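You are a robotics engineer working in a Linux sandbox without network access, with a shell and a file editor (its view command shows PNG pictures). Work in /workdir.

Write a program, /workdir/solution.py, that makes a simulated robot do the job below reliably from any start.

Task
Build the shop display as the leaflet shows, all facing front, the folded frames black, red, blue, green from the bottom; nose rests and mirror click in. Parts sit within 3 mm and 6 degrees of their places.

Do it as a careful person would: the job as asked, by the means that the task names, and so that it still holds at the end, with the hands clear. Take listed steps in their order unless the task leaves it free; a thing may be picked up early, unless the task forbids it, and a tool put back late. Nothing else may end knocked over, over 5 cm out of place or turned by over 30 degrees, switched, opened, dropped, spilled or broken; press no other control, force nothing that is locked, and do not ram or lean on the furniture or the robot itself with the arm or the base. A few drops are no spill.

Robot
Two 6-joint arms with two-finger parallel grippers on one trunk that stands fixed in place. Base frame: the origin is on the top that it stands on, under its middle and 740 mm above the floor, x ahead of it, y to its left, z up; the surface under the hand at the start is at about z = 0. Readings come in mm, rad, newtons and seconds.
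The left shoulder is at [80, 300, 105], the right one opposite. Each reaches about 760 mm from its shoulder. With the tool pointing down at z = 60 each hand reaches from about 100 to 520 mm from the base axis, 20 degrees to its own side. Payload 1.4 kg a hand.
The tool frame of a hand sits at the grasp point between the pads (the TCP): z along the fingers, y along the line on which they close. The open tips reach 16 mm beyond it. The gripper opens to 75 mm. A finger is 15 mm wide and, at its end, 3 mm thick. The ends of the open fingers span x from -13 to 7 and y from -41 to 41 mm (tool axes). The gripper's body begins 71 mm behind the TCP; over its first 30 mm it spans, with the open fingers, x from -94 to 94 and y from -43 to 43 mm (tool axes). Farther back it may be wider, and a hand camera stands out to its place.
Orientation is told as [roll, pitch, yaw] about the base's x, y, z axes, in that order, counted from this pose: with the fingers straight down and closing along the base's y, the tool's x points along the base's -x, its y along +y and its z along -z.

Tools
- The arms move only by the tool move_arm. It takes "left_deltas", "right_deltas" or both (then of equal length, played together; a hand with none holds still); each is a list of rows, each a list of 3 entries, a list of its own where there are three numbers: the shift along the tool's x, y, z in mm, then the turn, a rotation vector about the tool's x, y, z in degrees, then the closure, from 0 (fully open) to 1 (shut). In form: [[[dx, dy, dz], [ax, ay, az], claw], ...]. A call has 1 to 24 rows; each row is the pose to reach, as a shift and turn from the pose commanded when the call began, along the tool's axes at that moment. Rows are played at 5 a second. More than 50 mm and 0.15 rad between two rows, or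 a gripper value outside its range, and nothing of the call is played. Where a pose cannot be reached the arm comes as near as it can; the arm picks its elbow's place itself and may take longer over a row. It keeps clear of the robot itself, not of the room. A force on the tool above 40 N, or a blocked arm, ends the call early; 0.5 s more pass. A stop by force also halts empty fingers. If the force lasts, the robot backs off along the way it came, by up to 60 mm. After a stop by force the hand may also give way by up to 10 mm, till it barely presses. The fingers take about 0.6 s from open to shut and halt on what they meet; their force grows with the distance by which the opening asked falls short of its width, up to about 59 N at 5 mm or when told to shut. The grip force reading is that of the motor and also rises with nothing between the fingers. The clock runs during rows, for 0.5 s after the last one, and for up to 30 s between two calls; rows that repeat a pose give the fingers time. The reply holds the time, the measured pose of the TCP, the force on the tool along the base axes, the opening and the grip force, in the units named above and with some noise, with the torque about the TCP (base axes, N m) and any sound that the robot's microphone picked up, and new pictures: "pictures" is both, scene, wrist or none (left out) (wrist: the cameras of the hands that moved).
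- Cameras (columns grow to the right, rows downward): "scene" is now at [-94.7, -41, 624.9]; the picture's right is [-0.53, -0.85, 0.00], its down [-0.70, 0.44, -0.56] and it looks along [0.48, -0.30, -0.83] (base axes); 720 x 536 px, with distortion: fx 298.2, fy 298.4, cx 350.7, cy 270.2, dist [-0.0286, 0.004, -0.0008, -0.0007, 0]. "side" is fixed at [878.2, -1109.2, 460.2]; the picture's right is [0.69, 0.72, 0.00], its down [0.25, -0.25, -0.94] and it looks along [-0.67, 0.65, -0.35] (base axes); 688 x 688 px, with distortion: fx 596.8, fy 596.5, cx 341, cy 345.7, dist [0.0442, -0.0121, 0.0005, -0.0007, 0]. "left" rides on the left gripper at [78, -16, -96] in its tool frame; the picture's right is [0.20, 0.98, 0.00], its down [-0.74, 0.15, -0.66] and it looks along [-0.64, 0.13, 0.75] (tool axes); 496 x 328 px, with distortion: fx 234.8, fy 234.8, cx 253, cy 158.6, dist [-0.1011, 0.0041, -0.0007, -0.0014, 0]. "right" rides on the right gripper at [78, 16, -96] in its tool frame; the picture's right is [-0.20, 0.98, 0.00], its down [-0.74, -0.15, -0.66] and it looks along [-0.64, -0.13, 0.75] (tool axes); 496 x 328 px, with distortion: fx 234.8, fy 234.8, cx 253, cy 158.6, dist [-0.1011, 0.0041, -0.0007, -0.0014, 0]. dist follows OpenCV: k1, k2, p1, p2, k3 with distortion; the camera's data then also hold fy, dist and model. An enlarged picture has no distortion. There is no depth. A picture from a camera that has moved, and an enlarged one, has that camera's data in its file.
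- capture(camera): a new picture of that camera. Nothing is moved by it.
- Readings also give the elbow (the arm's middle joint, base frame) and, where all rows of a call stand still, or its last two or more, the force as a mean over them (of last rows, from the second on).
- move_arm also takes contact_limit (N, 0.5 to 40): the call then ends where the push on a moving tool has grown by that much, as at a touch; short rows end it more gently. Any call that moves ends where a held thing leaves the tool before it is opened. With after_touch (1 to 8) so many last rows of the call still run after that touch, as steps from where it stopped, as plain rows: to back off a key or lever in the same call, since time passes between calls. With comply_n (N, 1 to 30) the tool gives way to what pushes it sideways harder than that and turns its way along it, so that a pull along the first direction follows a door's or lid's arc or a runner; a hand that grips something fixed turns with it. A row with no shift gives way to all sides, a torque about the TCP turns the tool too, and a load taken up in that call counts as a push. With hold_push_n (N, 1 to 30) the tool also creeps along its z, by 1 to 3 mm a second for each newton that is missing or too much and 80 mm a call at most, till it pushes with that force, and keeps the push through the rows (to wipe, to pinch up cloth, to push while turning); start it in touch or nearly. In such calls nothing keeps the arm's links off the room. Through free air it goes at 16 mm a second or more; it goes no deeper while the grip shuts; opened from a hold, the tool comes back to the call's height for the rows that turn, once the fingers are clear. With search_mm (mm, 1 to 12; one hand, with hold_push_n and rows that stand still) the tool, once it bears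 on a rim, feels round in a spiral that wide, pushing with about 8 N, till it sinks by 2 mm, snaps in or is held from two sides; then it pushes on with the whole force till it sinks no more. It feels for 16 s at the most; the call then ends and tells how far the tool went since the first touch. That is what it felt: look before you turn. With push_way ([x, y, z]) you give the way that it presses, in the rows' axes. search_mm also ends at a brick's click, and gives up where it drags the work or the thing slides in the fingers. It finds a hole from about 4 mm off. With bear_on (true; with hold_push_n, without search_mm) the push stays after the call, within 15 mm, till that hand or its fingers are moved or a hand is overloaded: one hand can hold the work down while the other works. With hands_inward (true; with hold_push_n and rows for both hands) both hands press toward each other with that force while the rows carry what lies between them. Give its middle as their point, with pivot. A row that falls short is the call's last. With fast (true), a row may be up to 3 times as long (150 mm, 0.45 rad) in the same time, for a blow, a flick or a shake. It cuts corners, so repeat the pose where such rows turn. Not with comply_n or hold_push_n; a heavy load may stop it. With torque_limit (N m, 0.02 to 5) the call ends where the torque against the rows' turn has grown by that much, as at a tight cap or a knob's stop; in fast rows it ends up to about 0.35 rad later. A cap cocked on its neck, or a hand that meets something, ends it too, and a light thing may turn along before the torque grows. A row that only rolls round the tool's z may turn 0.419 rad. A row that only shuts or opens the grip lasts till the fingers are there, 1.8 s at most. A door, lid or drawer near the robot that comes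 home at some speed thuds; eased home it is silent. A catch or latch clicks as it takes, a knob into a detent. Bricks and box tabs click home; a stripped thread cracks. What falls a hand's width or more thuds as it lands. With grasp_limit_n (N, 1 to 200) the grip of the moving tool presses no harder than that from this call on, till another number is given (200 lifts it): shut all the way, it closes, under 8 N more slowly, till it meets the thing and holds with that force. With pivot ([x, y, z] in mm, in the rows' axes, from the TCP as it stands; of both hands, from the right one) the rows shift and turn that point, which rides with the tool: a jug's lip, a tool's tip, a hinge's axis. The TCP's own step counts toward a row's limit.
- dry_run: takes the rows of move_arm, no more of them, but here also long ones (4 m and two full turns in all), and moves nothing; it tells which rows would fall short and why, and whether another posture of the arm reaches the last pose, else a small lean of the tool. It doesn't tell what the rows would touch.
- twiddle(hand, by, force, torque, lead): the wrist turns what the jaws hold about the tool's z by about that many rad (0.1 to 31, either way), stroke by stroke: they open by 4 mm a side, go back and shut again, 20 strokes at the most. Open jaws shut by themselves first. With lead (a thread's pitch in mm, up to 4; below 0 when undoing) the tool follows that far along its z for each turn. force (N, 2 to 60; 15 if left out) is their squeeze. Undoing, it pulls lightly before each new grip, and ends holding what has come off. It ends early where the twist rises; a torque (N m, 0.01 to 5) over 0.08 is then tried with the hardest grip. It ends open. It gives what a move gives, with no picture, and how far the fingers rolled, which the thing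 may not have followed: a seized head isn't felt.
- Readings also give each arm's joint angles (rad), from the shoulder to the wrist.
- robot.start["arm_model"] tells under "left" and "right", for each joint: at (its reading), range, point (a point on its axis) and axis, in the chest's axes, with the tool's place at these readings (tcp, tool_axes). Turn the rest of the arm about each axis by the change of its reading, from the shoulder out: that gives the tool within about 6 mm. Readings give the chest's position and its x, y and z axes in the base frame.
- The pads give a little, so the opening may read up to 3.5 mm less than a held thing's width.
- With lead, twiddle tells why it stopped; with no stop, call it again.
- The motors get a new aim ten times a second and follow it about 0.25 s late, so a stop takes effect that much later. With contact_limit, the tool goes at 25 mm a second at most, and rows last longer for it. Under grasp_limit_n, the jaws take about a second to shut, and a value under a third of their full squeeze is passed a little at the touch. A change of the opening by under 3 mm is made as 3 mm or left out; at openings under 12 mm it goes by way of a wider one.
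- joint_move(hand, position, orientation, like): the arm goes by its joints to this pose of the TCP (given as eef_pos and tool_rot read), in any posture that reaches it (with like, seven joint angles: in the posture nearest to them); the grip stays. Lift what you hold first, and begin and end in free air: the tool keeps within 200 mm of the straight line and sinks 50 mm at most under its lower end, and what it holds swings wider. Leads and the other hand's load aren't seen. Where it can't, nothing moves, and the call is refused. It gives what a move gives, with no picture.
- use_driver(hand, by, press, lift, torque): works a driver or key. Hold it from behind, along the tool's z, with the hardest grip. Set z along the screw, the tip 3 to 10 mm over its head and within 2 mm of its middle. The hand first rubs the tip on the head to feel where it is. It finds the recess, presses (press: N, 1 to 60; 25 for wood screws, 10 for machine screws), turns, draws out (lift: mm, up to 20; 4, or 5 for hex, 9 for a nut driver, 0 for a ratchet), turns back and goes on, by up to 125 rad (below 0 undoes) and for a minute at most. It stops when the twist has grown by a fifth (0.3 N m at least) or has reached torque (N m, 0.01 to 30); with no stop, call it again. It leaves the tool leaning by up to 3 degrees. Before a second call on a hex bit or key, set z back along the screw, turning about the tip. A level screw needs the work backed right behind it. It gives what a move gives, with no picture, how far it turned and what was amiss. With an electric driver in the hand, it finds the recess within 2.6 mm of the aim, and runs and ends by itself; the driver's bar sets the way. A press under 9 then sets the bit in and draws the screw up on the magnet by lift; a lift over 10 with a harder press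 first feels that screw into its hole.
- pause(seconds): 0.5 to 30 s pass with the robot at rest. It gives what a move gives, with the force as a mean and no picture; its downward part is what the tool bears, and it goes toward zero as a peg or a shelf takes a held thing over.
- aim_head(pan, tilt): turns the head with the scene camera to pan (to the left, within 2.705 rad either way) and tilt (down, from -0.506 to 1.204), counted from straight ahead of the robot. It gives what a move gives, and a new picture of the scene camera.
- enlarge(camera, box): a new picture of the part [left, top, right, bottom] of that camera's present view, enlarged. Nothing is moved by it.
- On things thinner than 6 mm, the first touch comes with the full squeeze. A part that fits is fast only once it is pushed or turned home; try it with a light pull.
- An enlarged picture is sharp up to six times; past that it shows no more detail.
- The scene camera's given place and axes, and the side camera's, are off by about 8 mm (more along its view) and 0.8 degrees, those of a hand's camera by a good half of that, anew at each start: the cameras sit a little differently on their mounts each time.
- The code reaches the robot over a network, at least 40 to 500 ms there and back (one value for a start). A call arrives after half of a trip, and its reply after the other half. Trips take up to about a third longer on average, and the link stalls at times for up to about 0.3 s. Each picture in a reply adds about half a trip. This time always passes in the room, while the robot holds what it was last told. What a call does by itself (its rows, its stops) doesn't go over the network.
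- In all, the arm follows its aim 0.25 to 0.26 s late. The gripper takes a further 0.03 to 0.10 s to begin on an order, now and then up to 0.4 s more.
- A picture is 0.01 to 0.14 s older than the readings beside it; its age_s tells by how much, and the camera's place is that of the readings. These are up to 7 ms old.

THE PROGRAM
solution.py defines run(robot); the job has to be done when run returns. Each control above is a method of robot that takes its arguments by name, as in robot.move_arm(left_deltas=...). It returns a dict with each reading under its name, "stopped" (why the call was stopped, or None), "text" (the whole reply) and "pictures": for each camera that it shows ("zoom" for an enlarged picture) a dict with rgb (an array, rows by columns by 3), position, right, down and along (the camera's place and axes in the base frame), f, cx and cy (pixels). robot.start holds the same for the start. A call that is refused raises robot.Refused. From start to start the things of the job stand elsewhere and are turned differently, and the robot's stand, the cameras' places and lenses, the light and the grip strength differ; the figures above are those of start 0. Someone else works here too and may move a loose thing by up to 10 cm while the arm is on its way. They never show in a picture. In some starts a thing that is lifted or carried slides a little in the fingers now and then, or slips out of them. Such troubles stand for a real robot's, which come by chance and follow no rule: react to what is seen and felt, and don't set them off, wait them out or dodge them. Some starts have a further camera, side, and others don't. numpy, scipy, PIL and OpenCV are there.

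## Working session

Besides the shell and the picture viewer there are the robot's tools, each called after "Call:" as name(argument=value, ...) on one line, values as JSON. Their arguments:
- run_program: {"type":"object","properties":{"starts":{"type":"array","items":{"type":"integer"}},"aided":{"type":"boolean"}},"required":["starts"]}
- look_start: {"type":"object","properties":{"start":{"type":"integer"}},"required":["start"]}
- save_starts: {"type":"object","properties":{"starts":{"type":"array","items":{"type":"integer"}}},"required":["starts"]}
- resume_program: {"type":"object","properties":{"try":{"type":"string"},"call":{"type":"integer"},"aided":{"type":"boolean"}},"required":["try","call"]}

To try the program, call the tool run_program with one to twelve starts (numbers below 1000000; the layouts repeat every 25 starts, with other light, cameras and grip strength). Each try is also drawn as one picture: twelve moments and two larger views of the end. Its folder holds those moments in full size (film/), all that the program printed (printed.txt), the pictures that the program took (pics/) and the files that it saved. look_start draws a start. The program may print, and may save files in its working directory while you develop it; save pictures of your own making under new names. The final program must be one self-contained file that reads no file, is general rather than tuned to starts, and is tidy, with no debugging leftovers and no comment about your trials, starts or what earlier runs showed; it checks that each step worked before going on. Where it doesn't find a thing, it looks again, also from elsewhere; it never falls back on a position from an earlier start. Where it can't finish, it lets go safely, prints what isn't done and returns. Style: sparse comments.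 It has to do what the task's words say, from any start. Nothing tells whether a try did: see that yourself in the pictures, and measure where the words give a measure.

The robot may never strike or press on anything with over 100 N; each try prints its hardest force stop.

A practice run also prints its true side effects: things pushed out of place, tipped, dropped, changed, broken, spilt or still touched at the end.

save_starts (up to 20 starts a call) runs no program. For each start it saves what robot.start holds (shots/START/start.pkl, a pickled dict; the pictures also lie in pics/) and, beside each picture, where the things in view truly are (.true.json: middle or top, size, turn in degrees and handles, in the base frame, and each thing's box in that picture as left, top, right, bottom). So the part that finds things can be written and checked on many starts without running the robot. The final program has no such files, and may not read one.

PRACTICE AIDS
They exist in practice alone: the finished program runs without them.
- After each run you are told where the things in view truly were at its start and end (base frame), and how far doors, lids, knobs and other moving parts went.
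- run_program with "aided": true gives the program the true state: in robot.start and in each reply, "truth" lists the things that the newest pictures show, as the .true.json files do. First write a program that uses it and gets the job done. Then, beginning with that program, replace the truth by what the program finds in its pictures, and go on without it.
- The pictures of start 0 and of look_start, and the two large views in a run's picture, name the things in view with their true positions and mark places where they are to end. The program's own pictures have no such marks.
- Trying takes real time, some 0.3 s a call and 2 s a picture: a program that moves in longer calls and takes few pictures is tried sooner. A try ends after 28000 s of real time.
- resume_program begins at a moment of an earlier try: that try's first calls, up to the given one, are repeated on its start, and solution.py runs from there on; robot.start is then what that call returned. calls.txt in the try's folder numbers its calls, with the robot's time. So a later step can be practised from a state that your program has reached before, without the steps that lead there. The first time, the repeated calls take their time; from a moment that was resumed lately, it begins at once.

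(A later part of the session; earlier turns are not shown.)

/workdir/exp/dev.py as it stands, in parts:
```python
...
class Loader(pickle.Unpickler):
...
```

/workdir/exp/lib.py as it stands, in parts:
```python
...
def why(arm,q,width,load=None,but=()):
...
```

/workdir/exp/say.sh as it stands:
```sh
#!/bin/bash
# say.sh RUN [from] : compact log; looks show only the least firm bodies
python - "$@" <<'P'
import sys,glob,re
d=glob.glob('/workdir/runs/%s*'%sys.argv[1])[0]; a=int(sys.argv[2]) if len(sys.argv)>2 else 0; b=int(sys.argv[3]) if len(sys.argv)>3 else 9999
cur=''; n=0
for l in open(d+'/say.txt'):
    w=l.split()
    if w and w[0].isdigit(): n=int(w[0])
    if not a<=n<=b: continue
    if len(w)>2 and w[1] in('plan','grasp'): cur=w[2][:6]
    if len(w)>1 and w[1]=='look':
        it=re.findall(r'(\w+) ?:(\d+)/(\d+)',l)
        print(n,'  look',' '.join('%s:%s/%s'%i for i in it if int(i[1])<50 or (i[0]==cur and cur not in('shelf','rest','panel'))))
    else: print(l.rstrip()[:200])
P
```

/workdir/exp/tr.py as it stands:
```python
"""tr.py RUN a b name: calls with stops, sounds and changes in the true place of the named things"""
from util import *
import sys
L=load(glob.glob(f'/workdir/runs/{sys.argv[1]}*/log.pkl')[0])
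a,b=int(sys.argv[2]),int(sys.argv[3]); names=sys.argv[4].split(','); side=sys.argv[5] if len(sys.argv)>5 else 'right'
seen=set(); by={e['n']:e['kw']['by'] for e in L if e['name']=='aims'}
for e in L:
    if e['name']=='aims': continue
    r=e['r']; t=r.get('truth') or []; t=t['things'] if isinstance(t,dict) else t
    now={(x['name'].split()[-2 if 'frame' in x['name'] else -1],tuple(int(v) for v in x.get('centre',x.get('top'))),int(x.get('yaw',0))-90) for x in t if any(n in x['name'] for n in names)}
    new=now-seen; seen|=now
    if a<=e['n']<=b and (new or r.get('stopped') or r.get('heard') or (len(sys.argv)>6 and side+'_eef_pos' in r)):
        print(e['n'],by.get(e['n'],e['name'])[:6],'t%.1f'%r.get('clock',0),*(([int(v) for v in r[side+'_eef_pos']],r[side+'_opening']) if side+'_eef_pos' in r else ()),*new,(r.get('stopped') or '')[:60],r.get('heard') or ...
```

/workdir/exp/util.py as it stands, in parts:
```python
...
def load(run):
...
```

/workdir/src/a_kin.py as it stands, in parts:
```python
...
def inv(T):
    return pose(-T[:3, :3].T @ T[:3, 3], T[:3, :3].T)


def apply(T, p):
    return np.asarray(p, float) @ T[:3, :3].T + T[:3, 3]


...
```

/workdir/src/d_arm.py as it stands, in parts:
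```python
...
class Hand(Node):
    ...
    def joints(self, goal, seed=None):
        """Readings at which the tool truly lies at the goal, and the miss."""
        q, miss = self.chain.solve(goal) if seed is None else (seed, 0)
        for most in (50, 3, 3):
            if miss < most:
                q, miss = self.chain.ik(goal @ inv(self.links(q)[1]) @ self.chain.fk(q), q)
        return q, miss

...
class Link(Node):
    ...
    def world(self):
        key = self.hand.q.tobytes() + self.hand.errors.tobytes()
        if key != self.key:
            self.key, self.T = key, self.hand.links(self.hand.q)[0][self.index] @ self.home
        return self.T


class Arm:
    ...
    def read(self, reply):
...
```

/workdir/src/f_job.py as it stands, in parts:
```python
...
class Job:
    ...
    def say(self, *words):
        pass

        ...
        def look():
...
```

```bash
cd /workdir/exp && python - <<'P'
import cv2,numpy as np
d='/workdir/runs/038_start17'
ims=[cv2.imread(f'{d}/look_{n:04d}.jpg') for n in (825,869,938,1046)]
ims=[i[:,:1370] for i in ims]
m=np.vstack([np.hstack(ims[:2]),np.hstack(ims[2:])]); cv2.imwrite('/workdir/tmp/m.png',cv2.resize(m,None,fx=0.72,fy=0.72,interpolation=cv2.INTER_AREA))
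P
python tr.py 038_start17 815 900 oval right all | cut -c1-80 | awk '{printf "%s | ", $0} NR%3==0{print ""}'
```

```text
815 trim t1545.7 [412, -611, 40] 23.2   | 816 grip t1547.8 [412, -611, 40] 14.3   | 817 slide t1549.9 [411, -610, 47] 14.3   | 
818 pause t1551.0 [411, -610, 48] 14.3   | 822 pause t1554.2 [412, -610, 48] 14.1   | 826 move_a t1561.5 [399, -367, 143] 14.1   | 
827 follow t1564.7 [345, -299, 123] 14.3   | 828 settle t1568.2 [346, -300, 122] 14.3   | 829 pause t1569.4 [346, -300, 122] 14.3   | 
833 slide t1575.6 [343, -301, 118] 14.1   | 834 trim t1577.9 [343, -301, 119] 14.1   | 835 trim t1580.2 [343, -301, 118] 14.1   | 
836 trim t1582.5 [343, -301, 118] 14.1   | 837 trim t1584.8 [343, -301, 118] 14.1   | 838 trim t1587.1 [343, -301, 118] 14.1   | 
839 trim t1589.3 [342, -301, 118] 14.1   | 840 trim t1591.6 [342, -301, 118] 14.1   | 841 trim t1593.9 [342, -301, 118] 14.1   | 
842 trim t1596.2 [342, -301, 118] 14.1   | 843 pause t1597.3 [342, -301, 118] 14.1   | 847 trim t1603.8 [341, -302, 118] 14.1   | 
848 trim t1606.0 [341, -301, 118] 14.1   | 849 trim t1608.3 [341, -302, 118] 14.1   | 850 trim t1610.6 [341, -302, 118] 14.1   | 
851 trim t1612.9 [341, -302, 118] 14.1   | 852 trim t1615.2 [341, -302, 118] 14.1   | 853 trim t1617.4 [341, -301, 118] 14.1   | 
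854 trim t1619.7 [341, -301, 118] 14.1   | 855 pause t1620.9 [341, -301, 118] 14.1   | 859 trim t1627.8 [341, -302, 118] 14.1   | 
860 trim t1630.1 [341, -302, 118] 14.1   | 861 trim t1632.3 [341, -299, 118] 14.1   | 862 trim t1634.6 [341, -301, 119] 14.1   | 
863 trim t1636.9 [342, -298, 118] 14.1   | 864 trim t1639.2 [341, -299, 118] 14.1   | 865 trim t1641.5 [340, -302, 119] 14.1   | 
866 pause t1642.6 [340, -302, 119] 14.1   | 870 trim t1649.2 [340, -300, 118] 14.1   | 871 trim t1651.5 [339, -300, 115] 14.1   | 
872 trim t1653.8 [340, -300, 117] 14.1   | 873 trim t1656.1 [339, -300, 116] 14.1   | 874 trim t1658.3 [340, -301, 117] 14.1   | 
875 dip t1660.2 [340, -301, 116] 14.1   | 876 dip t1662.1 [340, -300, 119] 14.1   | 877 dip t1664.0 [340, -301, 122] 14.1   | 
878 trim t1666.2 [340, -301, 117] 14.1   | 879 pause t1667.4 [340, -301, 117] 14.1   | 883 pause t1672.8 [340, -301, 117] 14.1   | 
887 trim t1679.3 [339, -300, 117] 14.1   | 888 trim t1681.5 [340, -301, 117] 14.1   | 889 trim t1683.8 [337, -301, 116] 14.1   | 
890 trim t1686.1 [339, -300, 117] 14.1   | 891 trim t1688.4 [339, -302, 117] 14.1   | 892 trim t1690.6 [340, -300, 118] 14.1   | 
893 dip t1692.5 [340, -300, 116] 14.1   | 894 dip t1694.4 [340, -300, 120] 14.1   | 895 pause t1695.5 [340, -300, 120] 14.1   | 
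899 dip t1702.0 [340, -300, 117] 14.1   | 900 dip t1703.8 [340, -300, 120] 14.1   | 
```

View /workdir/tmp/m.png

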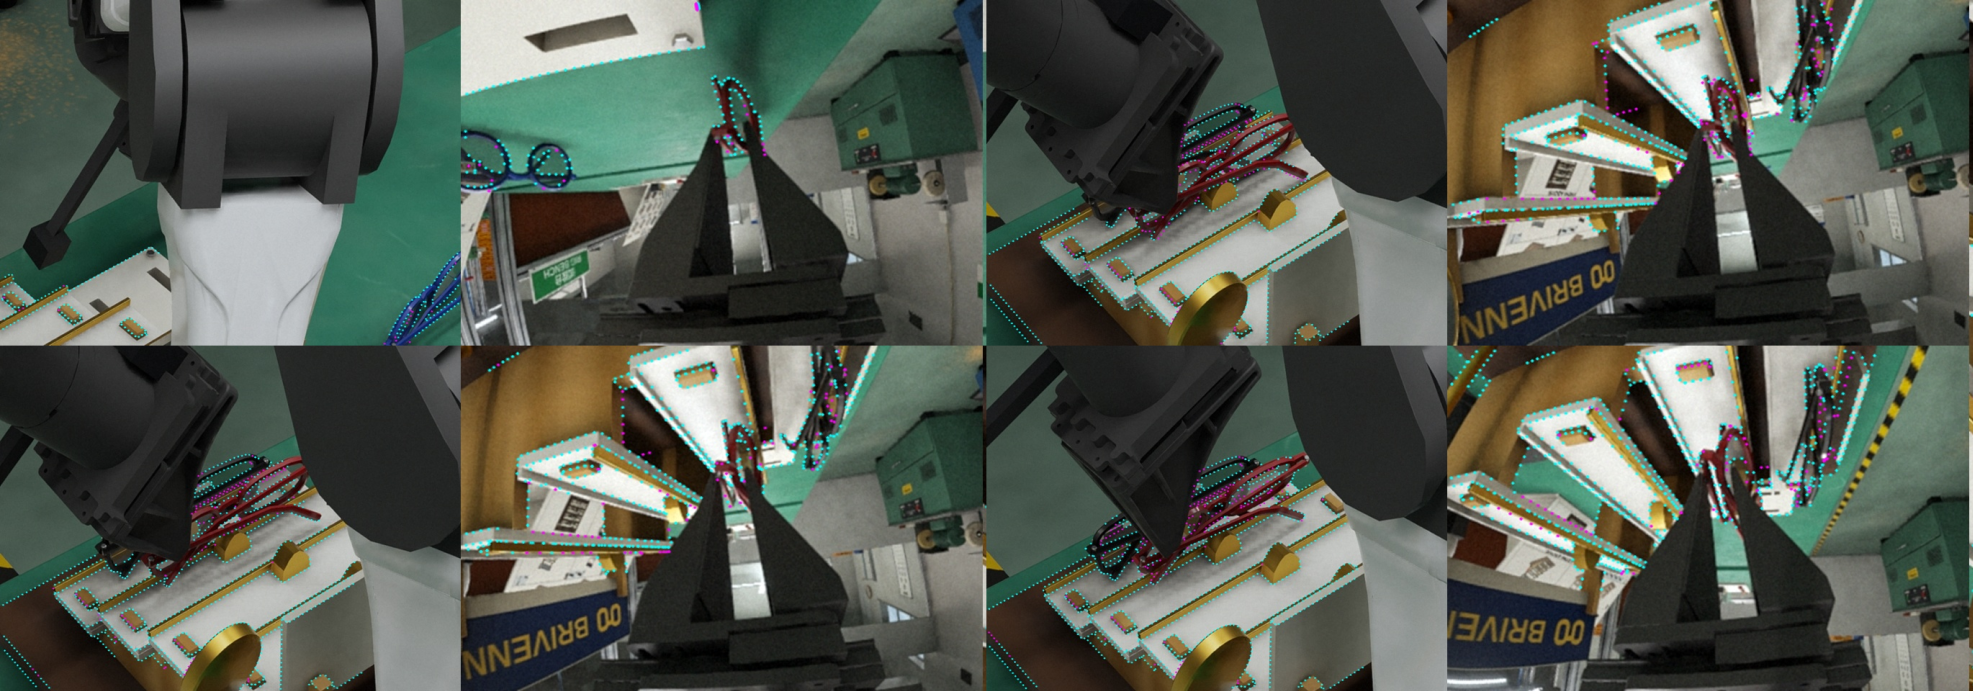

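```bash
cd /workdir/exp && cat > s17.py <<'P'
from lib import *
import re
for n in (832,869,898):
    rig,views,shown=Loader(open(f'/workdir/runs/038_start17/state_{n:04d}.pkl','rb')).load()
    arm=rig.right; part=arm.load
    rest=sorted([t for t in rig.things if t.name=='rest'],key=lambda t:t.world()[2,3])[1]
    q,miss=arm.hand.joints(rest.world()@inv(part.T),arm.q); print(n,q,miss,why(arm,q,14))
for d in sorted(glob.glob('/workdir/runs/03[78]_*')):
    S=open(d+'/say.txt').read()
    for m in re.finditer(r'^(\d+) grasp (black|red|blue|green).*\n\d+ closed (.*)\n(?:.*look.*\n)+(\d+) held (.*)',S,re.M):
        rig,views,shown=Loader(open(f'{d}/state_{int(m[4]):04d}.pkl','rb')).load()
        arm=[a for a in rig.arms if a.load][0]; T=arm.hold.T; y=apply(T,[0,0,8])[1]
        if y>-47 or y<-49 or max(abs(float(v)) for v in re.findall(r'-?[\d.]+',m[5]))>2.5: print(d[-11:],m[2],arm.side,'y%.0f tilt%.0f'%(y,math.degrees(math.acos(-T[2,2]))),m[3],m[5])
P
python s17.py
```

```text
832 [0.3  0.21 1.74 1.54 2.31 2.06] 3.316671832979644 m0.00(J4) f1-shelf:16.5 f2-shelf:18.4
869 [0.27 0.21 1.72 1.54 2.27 1.99] 3.045528804222465 m0.00(J4) f1-shelf:15.3 f2-shelf:16.9
898 [0.26 0.21 1.71 1.54 2.25 1.96] 3.3671472300964025 m0.00(J4) f1-shelf:14.9 f2-shelf:17.2
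37_start108 red right y48 tilt15 14.50 [0.3 -1.9 -1.0 | 0.1 -0.7 -1.3]
37_start108 green right y-58 tilt45 9.60 [-0.6 0.5 0.4 | 0.8 -0.8 1.1]
37_start132 red right y48 tilt35 14.80 [0.0 -0.8 -1.0 | 0.1 -0.1 -1.1]
37_start132 green right y48 tilt25 14.40 [0.4 -0.8 0.9 | -0.2 -1.3 -1.8]
37_start132 black right y48 tilt15 14.80 [-0.8 -1.0 -0.3 | -0.5 0.3 -2.1]
37_start133 red right y48 tilt15 15.20 [0.1 -0.5 1.1 | 0.1 0.7 -0.6]
038_start12 red right y48 tilt15 15.00 [-0.8 -1.6 -0.4 | -0.1 0.6 -1.9]
038_start13 red right y48 tilt25 14.70 [0.2 -1.2 -0.2 | 0.4 0.2 -0.5]
038_start13 green right y48 tilt15 14.90 [0.7 -0.2 -0.4 | 0.5 -0.6 -0.7]
038_start13 black right y48 tilt15 14.70 [-0.5 -1.1 -0.9 | -0.2 0.0 -1.8]
038_start14 red right y48 tilt15 14.80 [0.7 -1.0 1.1 | 0.5 -0.5 -0.7]
038_start15 red right y48 tilt25 15.00 [-0.6 -0.2 -0.4 | 0.6 -0.1 -2.3]
038_start15 green right y-58 tilt25 9.50 [-1.2 1.3 2.4 | 0.7 -0.6 1.6]
038_start16 red right y48 tilt35 15.10 [1.3 0.3 0.7 | -0.0 -2.5 -1.4]
038_start16 green right y48 tilt15 14.70 [0.3 0.3 -1.8 | 0.4 -0.2 -0.9]
038_start16 black right y48 tilt15 14.70 [-0.1 -0.3 -0.6 | 0.1 -0.3 -1.7]
038_start17 green right y48 tilt15 15.30 [-0.1 0.7 -1.5 | 0.7 -0.0 -1.6]
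038_start17 red right y48 tilt45 14.30 [6.2 -0.8 -0.1 | 0.1 -1.5 6.6]
038_start18 red right y48 tilt25 14.40 [0.4 -0.9 -0.9 | 0.1 0.3 -0.2]
038_start18 green right y48 tilt15 14.00 [0.5 -1.9 -0.3 | -0.0 -0.8 -1.2]
038_start18 black right y48 tilt15 14.40 [0.6 -0.7 -0.7 | 0.2 -0.6 -0.7]
038_start19 red right y58 tilt35 12.70 [1.3 0.1 -0.0 | 0.1 -1.2 0.1]
038_start19 blue right y48 tilt15 14.80 [0.2 -0.7 0.0 | -0.4 -1.1 -1.9]
038_start20 black right y-48 tilt15 10.10 [-0.9 2.7 0.9 | 1.5 -0.7 1.2]
038_start20 red right y58 tilt35 12.30 [0.8 -0.5 -0.4 | 0.9 -0.2 0.2]
038_start20 blue right y48 tilt15 14.80 [0.8 0.0 -1.2 | 0.5 -0.7 -0.7]
038_start20 green right y-58 tilt45 9.50 [-0.6 1.6 1.2 | 1.2 -0.8 0.7]
038_start23 red right y48 tilt35 15.10 [0.4 -0.3 -1.2 | 1.2 -0.2 -0.4]
038_start23 green right y48 tilt15 14.60 [0.2 -0.7 -0.4 | -0.1 -0.1 -1.1]
038_start23 black right y48 tilt25 14.90 [0.1 -0.7 0.3 | -0.0 -0.2 -1.0]
```

```bash
cd /workdir && exp/say.sh 038_start18 500 600 | grep -v look | cut -c1-100 | awk '{printf "%s | ", $0} NR%2==0{print ""}'; echo; exp/say.sh 038_start18 790 1000 | awk '{ if ($2=="look") {printf "%s ", $0; next} else print "\n"$0}' | grep -v '^$'| cut -c1-300; grep -c . runs/038_start18/calls.txt; cd exp;  python tr.py 038_start18 500 1000 none | cut -c1-150
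```

```text
507 hover 0 [0. 0.] [0.2 -0.1 0.4 | 0.1 0.0 -0.0] [0.31 0.25 0.26] | 508 dipped [ 0.31  0.38 -2.33] [-0.8 -0.2 -0.4] | 
509 lowered [-0.1 -0.4 1.4 | -0.2 -0.3 -0.1] [ 1.1 -0.3  3.2] | 510 press 14 [ 228.23 -356.37  150.63] [ 0.3 -1.4  0.5] | 
511 press 20 [ 228.02 -356.19  150.59] [ 0.3 -1.4  1.3] | 512 press 24 [ 227.81 -356.68  150.73] [-0.9  1.1 -1.4] | 
514 press 24 [ 227.82 -356.64  150.74] [-0.8  0.5 -1.4] | 522 seated rest [-0.1 -0.2 1.4 | -0.1 0.2 0.4] 1.00 | 
522 note tamp | 538 press 14 [ 232.66 -357.61  166.51] [ 0.2 -0.1  0. ] | 
539 press 20 [ 232.62 -357.5   166.02] [0.5 0.4 1.6] | 540 press 26 [ 232.34 -357.83  166.32] [-0.9  0.  -0.5] | 
541 press 32 [ 232.21 -357.86  166.  ] [0.7 0.7 3. ] | 542 press 38 [ 232.1  -357.86  165.87] [ 1.  -0.5  2.7] | 
543 press 44 [ 231.94 -358.14  165.83] [1.2 1.2 2.6] | 544 press 50 [ 232.12 -357.87  165.85] [ 1.2 -0.3  2.2] | 
545 press 56 [ 231.64 -358.3   165.31] [0.1 1.1 6.3] | 547 press 56 [ 231.94 -358.36  165.57] [0.  0.3 5.7] | 
550 note tamp | 566 press 14 [ 234.35 -357.98  168.83] [-0.3  0.1 -0.1] | 
567 press 20 [ 232.27 -358.44  166.07] [-0.6  0.6  0.3] | 568 press 26 [ 232.16 -358.79  165.84] [0.2 1.1 3.2] | 
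570 press 32 [ 231.98 -358.63  165.8 ] [0.1 0.5 1.8] | 571 press 38 [ 231.9  -358.53  165.61] [1.6 0.2 3.5] | 
572 press 44 [ 231.84 -358.36  165.73] [1.3 0.1 2.7] | 573 press 50 [ 231.24 -358.49  165.22] [-1.2  1.   5.6] | 
575 press 56 [ 231.4  -358.58  165.35] [-0.4  1.   4.9] | 577 press 56 [ 231.28 -358.52  165.27] [-0.1  0.9  6.2] | 
580 note tamp | 595 press 14 [ 234.72 -357.37  167.2 ] [-1.3 -0.4 -1.9] | 
596 press 20 [ 234.52 -357.5   166.41] [ 0.3 -0.5  1.9] | 597 press 26 [ 234.67 -357.75  166.57] [-0.4  0.6 -0.2] | 
598 press 32 [ 234.66 -357.89  165.22] [-1.2  0.7 -0.1] snap | 600 == 12 expect black red blue green | 
600 == 13 install plate 0 | 
793   look shelf:48/12 797   look  
799 grasp header [-0.6 0.2 -0.1 | 0.2 -0.3 0.1]
800 closed 3.20
810   look header:74/135 823   look header:73/97 831   look header:79/142 
840 hover 0 [0. 0.] [-0.1 4.6 0.2 | 1.5 0.2 -3.4] [0.51 0.47 0.71]
843 dipped [3.44 0.62 0.07] [-0.9  2.7 -0.3]
853   look header:75/138 864   look header:78/139 873   look header:77/141 
882 hover 0 [0. 0.] [-0.4 4.0 -0.4 | 1.1 -0.0 -2.9] [0.48 0.46 0.64]
884 dipped [ 2.81  0.26 -1.85] [-0.9  3.4 -1.1]
888   look header:87/148 
897 hover 0 [0. 0.] [-1.1 4.0 -0.5 | 1.0 -0.2 -1.9] [0.5  0.51 0.7 ]
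900 dipped [ 2.07 -0.39  1.3 ] [-0.9  2.2  0. ]
914   look header:80/124 
923 hover 0 [0. 0.] [-4.0 6.3 1.3 | 1.7 -1.3 -3.7] [0.48 0.47 0.68]
926 dipped [ 1.94 -9.97  9.67] [-3.4  6.   0.9]
940   look panel:47/69 header:81/132 952   look header:79/131 964   look header:80/131 
973 hover 0 [0. 0.] [-0.0 2.8 -0.5 | 0.9 -0.3 -2.0] [0.49 0.48 0.65]
976 dipped [-0.17 -2.2   3.66] [-2.8  4.7  1.2]
983   look header:85/125 
992 hover 0 [0. 0.] [1.9 2.8 -0.6 | 1.1 0.6 -2.0] [0.44 0.44 0.62]
993 dipped [-0.1   1.3   2.01] [-2.5  4.1 -0.4]
999   look header:88/164 
999 seated header [-0.7 1.3 0.6 | -0.1 2.0 -0.1] 1.00
999 == 19 install mirror 0
999 plan mirror 7.00 [140.47  95.74  13.55]
1276
545 push t1078.6 [221, -355, 164] 8.4 stopped in row 12 (right hand): the force on the tool passed 
547 push t1081.1 [222, -355, 164] 8.0 stopped in row 4 (right hand): the held thing left the tool; 
568 push t1123.2 [222, -355, 165] 8.0 stopped in row 6 (right hand): the held thing left the tool; 
573 push t1144.1 [221, -355, 164] 8.8 stopped in row 13 (right hand): the force on the tool passed 
575 push t1148.2 [221, -355, 164] 8.8 stopped in row 12 (right hand): the force on the tool passed 
577 push t1152.4 [221, -355, 164] 8.8 stopped in row 12 (right hand): the force on the tool passed 
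598 push t1202.0 [224, -354, 164] 8.0  snap
```

```bash
cd /workdir; ls; wc -l src/*; cat build.sh; cat dev.json; cat src/run.txt
```

```text
build.sh
dev.json
exp
old
pics
runs
shots
solution.py
src
start0
tmp
   144 src/a_kin.py
   517 src/b_vision.py
   137 src/c_parts.py
   395 src/d_arm.py
   244 src/e_rig.py
   668 src/f_job.py
     6 src/run.txt
  2111 total
#!/bin/bash
cd /workdir
cat src/[a-z]_*.py "$@" > solution.py
python -c "import ast;ast.parse(open('/workdir/solution.py').read())"
{"stop":99}


def run(robot):
    job = Job(robot)
    all(job.attempt(*step) for step in job.steps())
    job.finish()
```

```bash
cd /workdir; cat src/a_kin.py src/d_arm.py
```

```text
import contextlib
import itertools
import math
from collections import Counter, namedtuple

import numpy as np
import cv2
from scipy.spatial.transform import Rotation

UP = np.array([0, 0, 1.0])
DOWN = np.diag([-1.0, 1.0, -1.0])
MOVING = [0, 1, 3, 4, 5, 6]
REFERENCE = np.array([0, 0, math.pi / 2, 0, math.pi / 2, 0])


def unit(v):
    v = np.asarray(v, float)
    return v / np.linalg.norm(v)


def rot(v):
    return cv2.Rodrigues(np.asarray(v, float).reshape(3))[0]


def rotvec(R):
    return Rotation.from_matrix(R).as_rotvec()


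def rx(deg):
    return rot([math.radians(deg), 0, 0])


def ry(deg):
    return rot([0, math.radians(deg), 0])


def rz(deg):
    return rot([0, 0, math.radians(deg)])


def pose(p=(0, 0, 0), R=None):
    T = np.eye(4)
    T[:3, 3] = p
    if R is not None:
        T[:3, :3] = R
    return T


def inv(T):
    return pose(-T[:3, :3].T @ T[:3, 3], T[:3, :3].T)


def apply(T, p):
    return np.asarray(p, float) @ T[:3, :3].T + T[:3, 3]


def ortho(R):
    u, _, v = np.linalg.svd(R)
    return u @ v


def gap(A, B):
    """Shift and turn that lead from pose A to pose B, in their common frame."""
    return np.r_[B[:3, 3] - A[:3, 3], rotvec(B[:3, :3] @ A[:3, :3].T)]


def nudge(T, d):
    return pose(T[:3, 3] + d[:3], rot(d[3:]) @ T[:3, :3])


def raised(T, height):
    return pose(UP * height) @ T


def backed(T, distance):
    return T @ pose([0, 0, -distance])


def heading(T):
    return math.degrees(math.atan2(T[1, 0] - T[0, 1], T[0, 0] + T[1, 1]))


class Chain:
    """Kinematics of one arm."""

    def __init__(self, model, chest):
        self.at = np.array(model['at'])[MOVING]
        low, high = np.array(model['range'])[MOVING].T
        self.low, self.high = np.maximum(low, [-2, -1.3, 0.55, -1, 0.65, -3]), np.minimum(high, [2, 2, 2.55, 2, 2.5, 3])
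        self.point = np.array(model['point'])[MOVING] + chest
        self.axis = np.array([unit(model['axis'][i]) for i in MOVING])
        self.tool = pose(np.array(model['tcp']) + chest, ortho(np.array(model['tool_axes']).T))

    def links(self, q):
        """How each link has moved from where it lies at the model's own readings."""
        T, links = np.eye(4), []
        for p, a, d in zip(self.point, self.axis, q - self.at):
            R = rot(a * d)
            T = T @ pose(p - R @ p, R)
            links.append(T)
        return np.array(links)

    def frames(self, q):
        links = self.links(q)
        turn = links[:, :3, :3]
        return links[5] @ self.tool, np.einsum('jab,jb->ja', turn, self.point) + links[:, :3, 3], np.einsum('jab,jb->ja', turn, self.axis)

    def fk(self, q):
        return self.frames(q)[0]

    def jacobian(self, q):
        T, points, axes = self.frames(q)
        return T, np.vstack([np.cross(axes, T[:3, 3] - points).T, axes.T])

    def ik(self, goal, q):
        """Joint angles nearest to the goal, and the miss in mm (a degree counts as one)."""
        weight = np.array([1, 1, 1, 57, 57, 57.0])
        q = np.array(q, float)
        for _ in range(30):
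            T, J = self.jacobian(q)
            e = gap(T, goal) * weight
            J = J * weight[:, None]
            step = np.linalg.solve(J.T @ J + 20 * np.eye(6), J.T @ e)
            held = ((q <= self.low) & (step < 0)) | ((q >= self.high) & (step > 0))
            if held.any():
                J[:, held] = 0
                step = np.linalg.solve(J.T @ J + 20 * np.eye(6), J.T @ e)
            size = np.abs(step).max()
            q = np.clip(q + step * min(1, 0.3 / max(size, 1e-9)), self.low, self.high)
            if size < 1e-5:
                break
        return q, float(np.linalg.norm(gap(self.fk(q), goal) * weight))

    def solve(self, goal):
        """Like ik, from an elbow-up posture that faces the goal."""
        wrist = apply(goal, [-44, 0, -170]) - self.point[0]
        turn = math.atan2(wrist[1], wrist[0]) * self.axis[0][2]
        q = np.array([turn, 0.4, 1.3, 1.0, 1.57, 0.0])
        T, _, axes = self.frames(q)
        q[5] = np.clip(rotvec(goal[:3, :3] @ T[:3, :3].T) @ axes[5], -2, 2)
        return self.ik(goal, q)

    def margin(self, q):
        return float(min((q - self.low).min(), (self.high - q).min()))


# ---------------------------------------------------------------- the arms

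FRICTION = np.array([8, 20, 17, 14, 11, 11]) * 1e-3
STIFFNESS = np.array([80, 80, 80, 10, 10, 10.0])
LEVERS = np.array([380, 380, 330, 200, 180, 100.0])
OPEN = 75.0
ROOM = 22.0


class Trouble(Exception):
    """A step did not work out."""


class Hand(Node):
    """The true tool frame, from the joint readings and what has been learnt of their errors.

    The errors are, six each: the arm's footing, the joints' zeros, their give under gravity,
    the gripper's mount, and a remainder that holds for the present posture only.
    """

    COV = np.diag(np.concatenate([np.diag(spread(3, 1)), np.full(6, 0.03) ** 2, np.array([0.1, 1, 1.5, 8, 15, 0.1]) ** 2 * 1e-6,
                                  np.diag(spread(0.5, 0.2)), np.diag(spread(0.5, 0.15))]))

    def __init__(self, name, shape, chain):
        super().__init__(name, shape)
        self.chain, self.q = chain, chain.at
        self.errors = np.zeros(30)
        self.errors[12:18] = np.array([0, 0.5, 1, 10, 15, 0]) * 1e-3

    def weight(self, q):
        """Torque of gravity on each joint, in N m."""
        T, p, axes = self.chain.frames(q)
        mass = np.array([0, 1.2, 1, 0.4, 0.4, 0.7])[:, None]
        centres = np.array([p[0], (p[1] + p[2]) / 2, (p[2] + p[3]) / 2, p[4], p[5], apply(T, [-44, 0, -90])])
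        moment = np.cumsum((mass * centres)[::-1], 0)[::-1] - np.cumsum(mass[::-1], 0)[::-1] * p
        return (np.cross(moment, [0, 0, -9.81e-3]) * axes).sum(1)

    def bent(self, q):
        return q + self.errors[6:12] + self.errors[12:18] * self.weight(q)

    def footing(self):
        foot = self.chain.point[0]
        return pose(foot + self.errors[:3], rot(self.errors[3:6])) @ pose(-foot)

    def links(self, q):
        """True motion of the links, and the true tool frame, at these readings."""
        links = self.footing() @ self.chain.links(self.bent(q))
        return links, moved(links[5] @ self.chain.tool, self.errors[18:24] + self.errors[24:])

    def joints(self, goal, seed=None):
        """Readings at which the tool truly lies at the goal, and the miss."""
        q, miss = self.chain.solve(goal) if seed is None else (seed, 0)
        for most in (50, 3, 3):
            if miss < most:
                q, miss = self.chain.ik(goal @ inv(self.links(q)[1]) @ self.chain.fk(q), q)
        return q, miss

    def sensitivity(self):
        J = self.chain.jacobian(self.bent(self.q))[1]
        foot = np.eye(6)
        foot[:3, 3:] = np.cross(np.eye(3), self.T[:3, 3] - self.chain.point[0]).T
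        local = np.kron(np.eye(2), self.T[:3, :3].T)
        return np.hstack([local @ foot, local @ J, local @ J * self.weight(self.q), np.eye(6), np.eye(6)])

    def correct(self, step):
        self.errors = self.errors + step
        self.T = self.links(self.q)[1]


class Link(Node):
    def __init__(self, shape, hand, index):
        super().__init__('link', shape)
        self.hand, self.index, self.key = hand, index, None
        self.home = inv(hand.chain.links(REFERENCE)[index])

    def world(self):
        key = self.hand.q.tobytes() + self.hand.errors.tobytes()
        if key != self.key:
            self.key, self.T = key, self.hand.links(self.hand.q)[0][self.index] @ self.home
        return self.T


class Arm:
    """Plans and plays the motion of one arm. Postures are given as the joint readings to be reached."""

    def __init__(self, rig, side):
        start = rig.robot.start
        self.rig, self.side, self.belief = rig, side, rig.belief
        self.chain = Chain(start['arm_model'][side], np.array(start['chest position']))
        self.hand = Hand(side + ' hand', hand_shape(1 if side == 'right' else -1), self.chain)
        self.fingers = [Node('finger', finger_shape(s), parent=self.hand) for s in (1, -1)]
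        self.links = [Link(shape, self.hand, k) for k, shape in enumerate(link_shapes(self.chain.point[0] * [1, 1, 0]))]
        self.camera = Node(side, T=inv(self.pose_read(start)) @ camera_pose(start['pictures'][side]), parent=self.hand)
        self.belief.reset(self.hand, Hand.COV)
        self.belief.reset(self.camera, spread(4.5, 0.5))
        self.aim, self.sag = None, np.zeros(6)
        self.drag = np.tile(FRICTION, (2, 1))
        self.width, self.load, self.hold = OPEN, None, None
        self.read(start)

    @property
    def q(self):
        return self.hand.q

    def pose_read(self, reply):
        turn = Rotation.from_euler('xyz', reply[self.side + '_tool_rot']).as_matrix()
        return pose(reply[self.side + '_eef_pos'], turn @ DOWN)

    def read(self, reply):
        q = np.array(reply[self.side + '_joint angles'])[MOVING]
        T, J = self.chain.jacobian(q)
        weight = np.repeat([1 / 0.12, 1 / 8e-4], 3)
        J = J * weight[:, None]
        q = q + np.linalg.solve(J.T @ J + np.eye(6) / 6e-4 ** 2, J.T @ (gap(T, self.pose_read(reply)) * weight))
        keep = np.r_[np.ones(24), np.full(6, math.exp(-np.abs(q - self.q).max() / 0.4))]
        self.belief.fade(self.hand, keep, Hand.COV)
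        self.hand.q = q
        self.hand.correct((keep - 1) * self.hand.errors)
        self.opening, self.force = reply[self.side + '_opening'], np.array(reply[self.side + '_wrist_force'])
        for finger, s in zip(self.fingers, (1, -1)):
            finger.T = pose([0, s * self.opening / 2, 0])

    def holds(self):
        return bool(self.load) and self.opening > 0.35 * self.hold.thick

    def bodies(self):
        return self.links + [self.hand] + self.fingers

    def outline(self, q, width, load=None):
        """Shapes and poses of the moving links, the hand and its load (shape, pose in the hand) in a posture."""
        links, T = self.hand.links(q)
        parts = [(link.shape, links[link.index] @ link.home) for link in self.links[1:]] + [(self.hand.shape, T)]
        parts += [(finger.shape, T @ pose([0, s * width / 2, 0])) for finger, s in zip(self.fingers, (1, -1))]
        return parts + ([(load[0], T @ load[1])] if load else [])

    # ------------------------------------------------------------ playing rows

    def sync(self):
        """Makes the commanded posture known, at the start and after a stop."""
        aim = np.clip(self.q + self.sag, self.chain.low + 0.005, self.chain.high - 0.005)
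        T = self.chain.fk(aim)
        self.rig.call('joint_move', hand=self.side, position=T[:3, 3].tolist(), like=np.insert(aim, 2, 0).tolist(),
                      orientation=Rotation.from_matrix(T[:3, :3] @ DOWN).as_euler('xyz').tolist())
        self.aim = aim

    def play(self, aims, stride=1, **options):
        """Commands the postures, one a row."""
        if self.aim is None:
            self.sync()
        rows, last = [], self.aim
        for aim in np.clip(aims, self.chain.low + 0.002, self.chain.high - 0.002):
            step = gap(self.chain.fk(last), self.chain.fk(aim))
            n = int(max(np.linalg.norm(step[:3]) / 46, np.linalg.norm(step[3:]) / 0.14, np.abs(aim - last).max() / 0.2) / stride) + 1
            rows += list(np.linspace(last, aim, n + 1)[1:])
            last = aim
        for part in np.array_split(rows, -(-len(rows) // 24)):
            steps = [step_of(self.chain.fk(self.aim), self.chain.fk(aim)) for aim in part]
            deltas = [[d[:3].tolist(), np.degrees(d[3:]).tolist(), 1 - self.width / OPEN] for d in steps]
            reply = self.rig.call('move_arm', **{self.side + '_deltas': deltas}, **options)
            self.aim = None if reply['stopped'] else part[-1]
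            if reply['stopped']:
                raise Trouble(f"the {self.side} arm was stopped: {reply['stopped']}")
        if min(map(self.slack, rows)) < 2:
            self.aim = None

    def friction(self, q):
        """How far each joint's command must run ahead of it; the shoulder's grows with its load."""
        return FRICTION + np.eye(6)[1] * 1.25e-3 * (abs(self.hand.weight(q)[1]) - 9)

    def lead(self, sign):
        """The like, as last felt here, for joints that turn with these signs."""
        return sign * np.where(sign > 0, *self.drag)

    def follow(self, path):
        """Runs through the postures, each joint commanded ahead by its friction, and ends at ease."""
        lead = np.tanh(np.diff(path, axis=0, prepend=[self.q]) / 4e-4) * [self.friction(q) for q in path]
        self.play(np.vstack([path + lead, path[-1] + lead[-1], path[-1]]) + self.sag)
        self.drag = np.tile(self.friction(self.q), (2, 1))
        if (np.abs(path[-1] - self.q) > self.drag[0] + 0.02).any():
            self.aim = None

    def slide(self, goal, step=3):
        """Goes along a line to the goal; joints that hardly have to turn stay where friction holds them."""
        path = self.straight(goal, step)
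        sign = np.sign(path[-1] - self.q) * (np.abs(path[-1] - self.q) > 3e-3)
        self.play(np.where(sign, path + [path[-1]] * 2, self.q) + self.lead(sign) + self.sag)

    def trim(self, goal, way, points, tolerance, dipping=False):
        """Draws a few joints back and brings them up again, till the tool's points lie as they would at the goal.

        Before a dip, it matters little where the shoulder stands.
        """
        for attempt in range(9):
            J = self.chain.jacobian(self.hand.bent(self.q))[1]
            moves = np.array([np.c_[np.eye(3), np.cross(np.eye(3), p).T] for p in points @ goal[:3, :3].T])
            middle = moves.mean(0)
            weights = np.vstack([middle, *((moves - middle) * [[1], [1], [0.4]] / len(moves) ** 0.5), 14 * np.eye(3, 6, 3)])
            if dipping:
                along = unit(weights @ J[:, 1])
                weights -= 0.87 * np.outer(along, along @ weights)
            miss, A = weights @ gap(self.hand.T, goal), weights @ J
            if np.linalg.norm(miss) < tolerance * (1 + 0.08 * attempt):
                break
            plans = []
            for chosen in itertools.product((0, 1), repeat=6):
                if 0 < sum(chosen) < 4:
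                    B = A * chosen
                    step = np.linalg.solve(B.T @ B + 100 * np.eye(6), B.T @ miss)
                    plans.append((np.sum((miss - B @ step) ** 2) + np.sum((1e-3 * B) ** 2), step, np.array(chosen)))
            _, step, chosen = min(plans, key=lambda plan: plan[0])
            inward = way @ middle @ J / np.linalg.norm(middle @ J, axis=0)
            sign, q = np.sign(np.where(np.abs(inward) > 0.3, inward, step)) * chosen, self.q + step
            back, ahead = q - sign * 5e-3 + 1.3 * self.lead(-sign), q + self.lead(sign)
            self.play(np.array([back] * 3 + [ahead - sign * 4e-3] + [ahead] * 4) + self.sag)
            self.drag += 0.4 * np.clip(sign * (q - self.q), -0.01, 0.01) * [sign > 0, sign < 0]

    def dip(self, angle):
        """Lowers or lifts the arm by its shoulder alone, which strays least; it pushes a few newtons at the most."""
        sign = np.eye(6)[1] * np.sign(angle)
        goal, extra = self.q + sign * abs(angle), 0
        for _ in range(3):
            ramp = np.linspace(0, 1, 4)[[0, 1, 2, 3, 3, 3], None]
            self.play(self.q + sign * ((goal - self.q) @ sign * ramp + extra) + self.lead(sign) + self.sag)
            if (goal - self.q) @ sign < 3e-3:
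                break
            extra += 5e-3

    def give(self, q, point, force=-UP, twist=0):
        """How far each joint yields when the arm exerts a force (N) on a point, and a twist (N mm) about the upright."""
        T, J = self.chain.jacobian(q)
        return J.T @ np.r_[force, np.cross(point - T[:3, 3], force) + twist * UP] / 1000 / STIFFNESS

    def strength(self, q, point):
        """The hardest push that can be commanded before the robot would take the hand to be too near its own arm."""
        give = self.give(q, point)
        return next((force for force in range(0, 56, 2) if self.slack(q + give * (force + 2)) < -1), 56)

    def push(self, force, point):
        """Bears down on a point for a moment."""
        effort = np.interp(range(1, 25), [0, 11, 12, 23], [0, 1, 1, 0]) * min(force, self.strength(self.q, point))
        with contextlib.suppress(Trouble):
            self.play(self.q + self.sag + np.outer(effort, self.give(self.q, point)))

    def tug(self, goal, force, twist):
        """Pulls at a pose, so briefly that a thing which breaks loose does not slide far."""
        q, give = self.straight(goal, 50)[-1], self.give(self.q, goal[:3, 3], force, twist)
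        self.play(q + self.sag + np.outer([0.25, 0.45, 0.55, 1, 0.4, 0.1, 0, 0], give), stride=2.8, fast=True)

    def settle(self, q, size=2.0, n=6):
        """Rocks the joints into the middle of their friction, and learns how far they sag."""
        aims = [q + self.friction(q) * [1, 1, -1, 1, 1, 1] * a * (-1) ** k for k, a in enumerate(np.linspace(size, 0.9, n)) for _ in range(2)]
        self.play(np.array(aims + [q] * 2) + self.sag)
        self.sag = np.clip(self.sag + 0.6 * (q - self.q), -0.02, 0.02)

    def straight(self, goal, step):
        """Postures along the straight line to a pose."""
        d, q, path = gap(self.hand.T, goal), self.q, []
        n = int(max(np.linalg.norm(d[:3]), 200 * np.linalg.norm(d[3:])) / step) + 1
        for k in range(1, n + 1):
            q, miss = self.hand.joints(nudge(self.hand.T, d * k / n), q)
            if miss > 6:
                raise Trouble(f'the {self.side} arm cannot follow a line')
            path.append(q)
        return path

    def grip(self, width, force=None):
        self.width = min(max(width, 0), OPEN)
        self.play([self.q + self.sag] * (7 if force else 3), **({'grasp_limit_n': force} if force else {}))

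    # ------------------------------------------------------------ planning

    def reached(self, poses):
        """Posture for the first of the poses that the joints reach with ease, else for the last."""
        for T in poses:
            q, miss = self.hand.joints(T)
            if miss < 0.5 and self.chain.margin(q) > 0.03 and self.slack(q) > 8:
                break
        return q

    def slack(self, q):
        """How much nearer to its own upper arm the robot would let the hand's camera, body and fingertips come."""
        links = self.chain.links(q)
        T = inv(links[1] @ self.links[1].home) @ links[5] @ self.chain.tool
        p = apply(T, [self.camera.T[:3, 3] + [10, 0, -14], [0, 0, -72], [0, 0, 10]])
        p -= np.r_[self.chain.point[0][:2], 0] + [20, 0, 105]
        p[:, 2] -= np.clip(p[:, 2], 0, 264)
        return (np.linalg.norm(p, axis=1) - [58, 78, 80]).min()

    def room(self, q, obstacles):
        load = self.load and (self.load.shape, self.load.T)
        outline = self.outline(q, max(self.opening, self.width), load)
        return min(1.6 * distance(outline[:2], obstacles, ROOM + 3), distance(outline[2:], obstacles, ROOM + 18), 2 * self.slack(q))

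    def travel(self, goal):
        """Goes to a posture, slowly where there is little room; a load is carried on a short, low way."""
        space = Space(self, goal)
        way = next(filter(None, (space.route(ROOM * share) for share in (1, 0.6, 0.36))), None)
        if not way:
            raise Trouble(f'no clear way for the {self.side} arm')
        if self.load:
            way = space.tightened(way)
        path = []
        for k, (a, b) in enumerate(zip(way, way[1:])):
            length, done = span(a, b), 0
            first, last = space.pace(way, k), space.pace(way, k + 1)
            while done < length:
                room = self.room(a + (b - a) * done / length, space.obstacles)
                done += min(6 + 1.2 * max(room, 0), first + 8 + 0.8 * done, last + 0.55 * (length - done))
                path.append(a + (b - a) * min(done / length, 1))
        if path:
            self.follow(path)


def span(a, b):
    """Roughly how far an arm moves between two postures."""
    return np.linalg.norm((a - b) * LEVERS)


class Space:
    """The free postures of an arm that is to go to a goal. Near the way's two ends, less room has to do."""

    def __init__(self, arm, goal):
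        self.arm, self.obstacles = arm, arm.rig.obstacles(arm)
        self.ends = [(q, arm.room(q, self.obstacles)) for q in (arm.q, goal)]
        if self.ends[1][1] < 0:
            raise Trouble(f'no room for the {arm.side} arm where it is to go')

    def reach(self, a, b, room):
        """The farthest posture toward b that is come to freely."""
        done, length = 0, span(a, b)
        while done < length:
            q = a + (b - a) * done / length
            spare = self.arm.room(q, self.obstacles) - min([room] + [there - 0.7 + 0.06 * span(q, end) for end, there in self.ends])
            if spare < 0:
                return a + (b - a) * max(done - 20, 0) / length
            done += 7 + spare
        return b

    def free(self, a, b, room):
        return self.reach(a, b, room) is b

    def route(self, room):
        """Corners of a way with that much room, if there is one: two trees grown till they meet."""
        chain, rng = self.arm.chain, np.random.default_rng(0)
        trees, low, high = [[[q]] for q, _ in self.ends], chain.low + 0.03, chain.high - 0.03
        for k in range(260):
            home, away = trees[k % 2], trees[1 - k % 2]
            q = root = home[0][0]
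            if 0 < k < 13:
                T = chain.fk(root)
                back, up, ahead = ((0, 40, 0), (50, 0, 0), (0, 90, 0), (40, 40, 60), (0, 160, 0), (60, 0, 130))[(k - 1) // 2]
                q = np.clip(chain.ik(nudge(T, np.r_[[ahead, 0, up] - back * T[:3, 2], 0, 0, 0]), root)[0], low, high)
            elif k:
                q = root + (away[0][0] - root) * rng.uniform(0, 1) ** 2
                q = np.clip(q + rng.uniform(0.2, 1.3) * rng.normal([0, -0.2, 0, 0.15, 0, 0], [0.25, 0.3, 0.35, 0.3, 0.2, 0.2]), low, high)
            branch = min(home, key=lambda branch: span(branch[-1], q))
            q = self.reach(branch[-1], q, room)
            if k and span(q, branch[-1]) < 5:
                continue
            home.append(branch + [q])
            other = min(away, key=lambda branch: span(branch[-1], q))
            if self.free(other[-1], q, room):
                return self.pruned((home[-1] + other[::-1])[::-1 if k % 2 else 1], room)
        return None

    def pruned(self, way, room):
        kept = [0]
        while kept[-1] < len(way) - 1:
            later = range(len(way) - 1, kept[-1] + 1, -1)
            kept.append(next((j for j in later if self.free(way[kept[-1]], way[j], room)), kept[-1] + 1))
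        return [way[j] for j in kept]

    def tightened(self, way):
        """The way drawn taut like a string, with ample room."""
        for halved in (False, True, True):
            if halved:
                way = way[:1] + [q for a, b in zip(way, way[1:]) for q in ([(a + b) / 2, b] if span(a, b) > 120 else [b])]
            for k in list(range(1, len(way) - 1)) * 4:
                a, b = way[k - 1], way[k + 1]
                pull = a + (b - a) * span(a, way[k]) / (span(a, way[k]) + span(way[k], b)) - way[k]
                for q in (way[k] + share * pull for share in (1, 0.5, 0.2) if span(share * pull, 0) > 6):
                    if self.free(q, a, ROOM + 4) and self.free(q, b, ROOM + 4):
                        way[k] = q
                        break
        return way

    @staticmethod
    def pace(way, k):
        """Length of a row at a corner: short where the way bends sharply, and at its ends."""
        if not 0 < k < len(way) - 1:
            return 6
        before, after = ((way[j + 1] - way[j]) * LEVERS / max(span(way[j + 1], way[j]), 1e-6) for j in (k - 1, k))
        return 8 / max(np.linalg.norm(after - before), 0.2)
```

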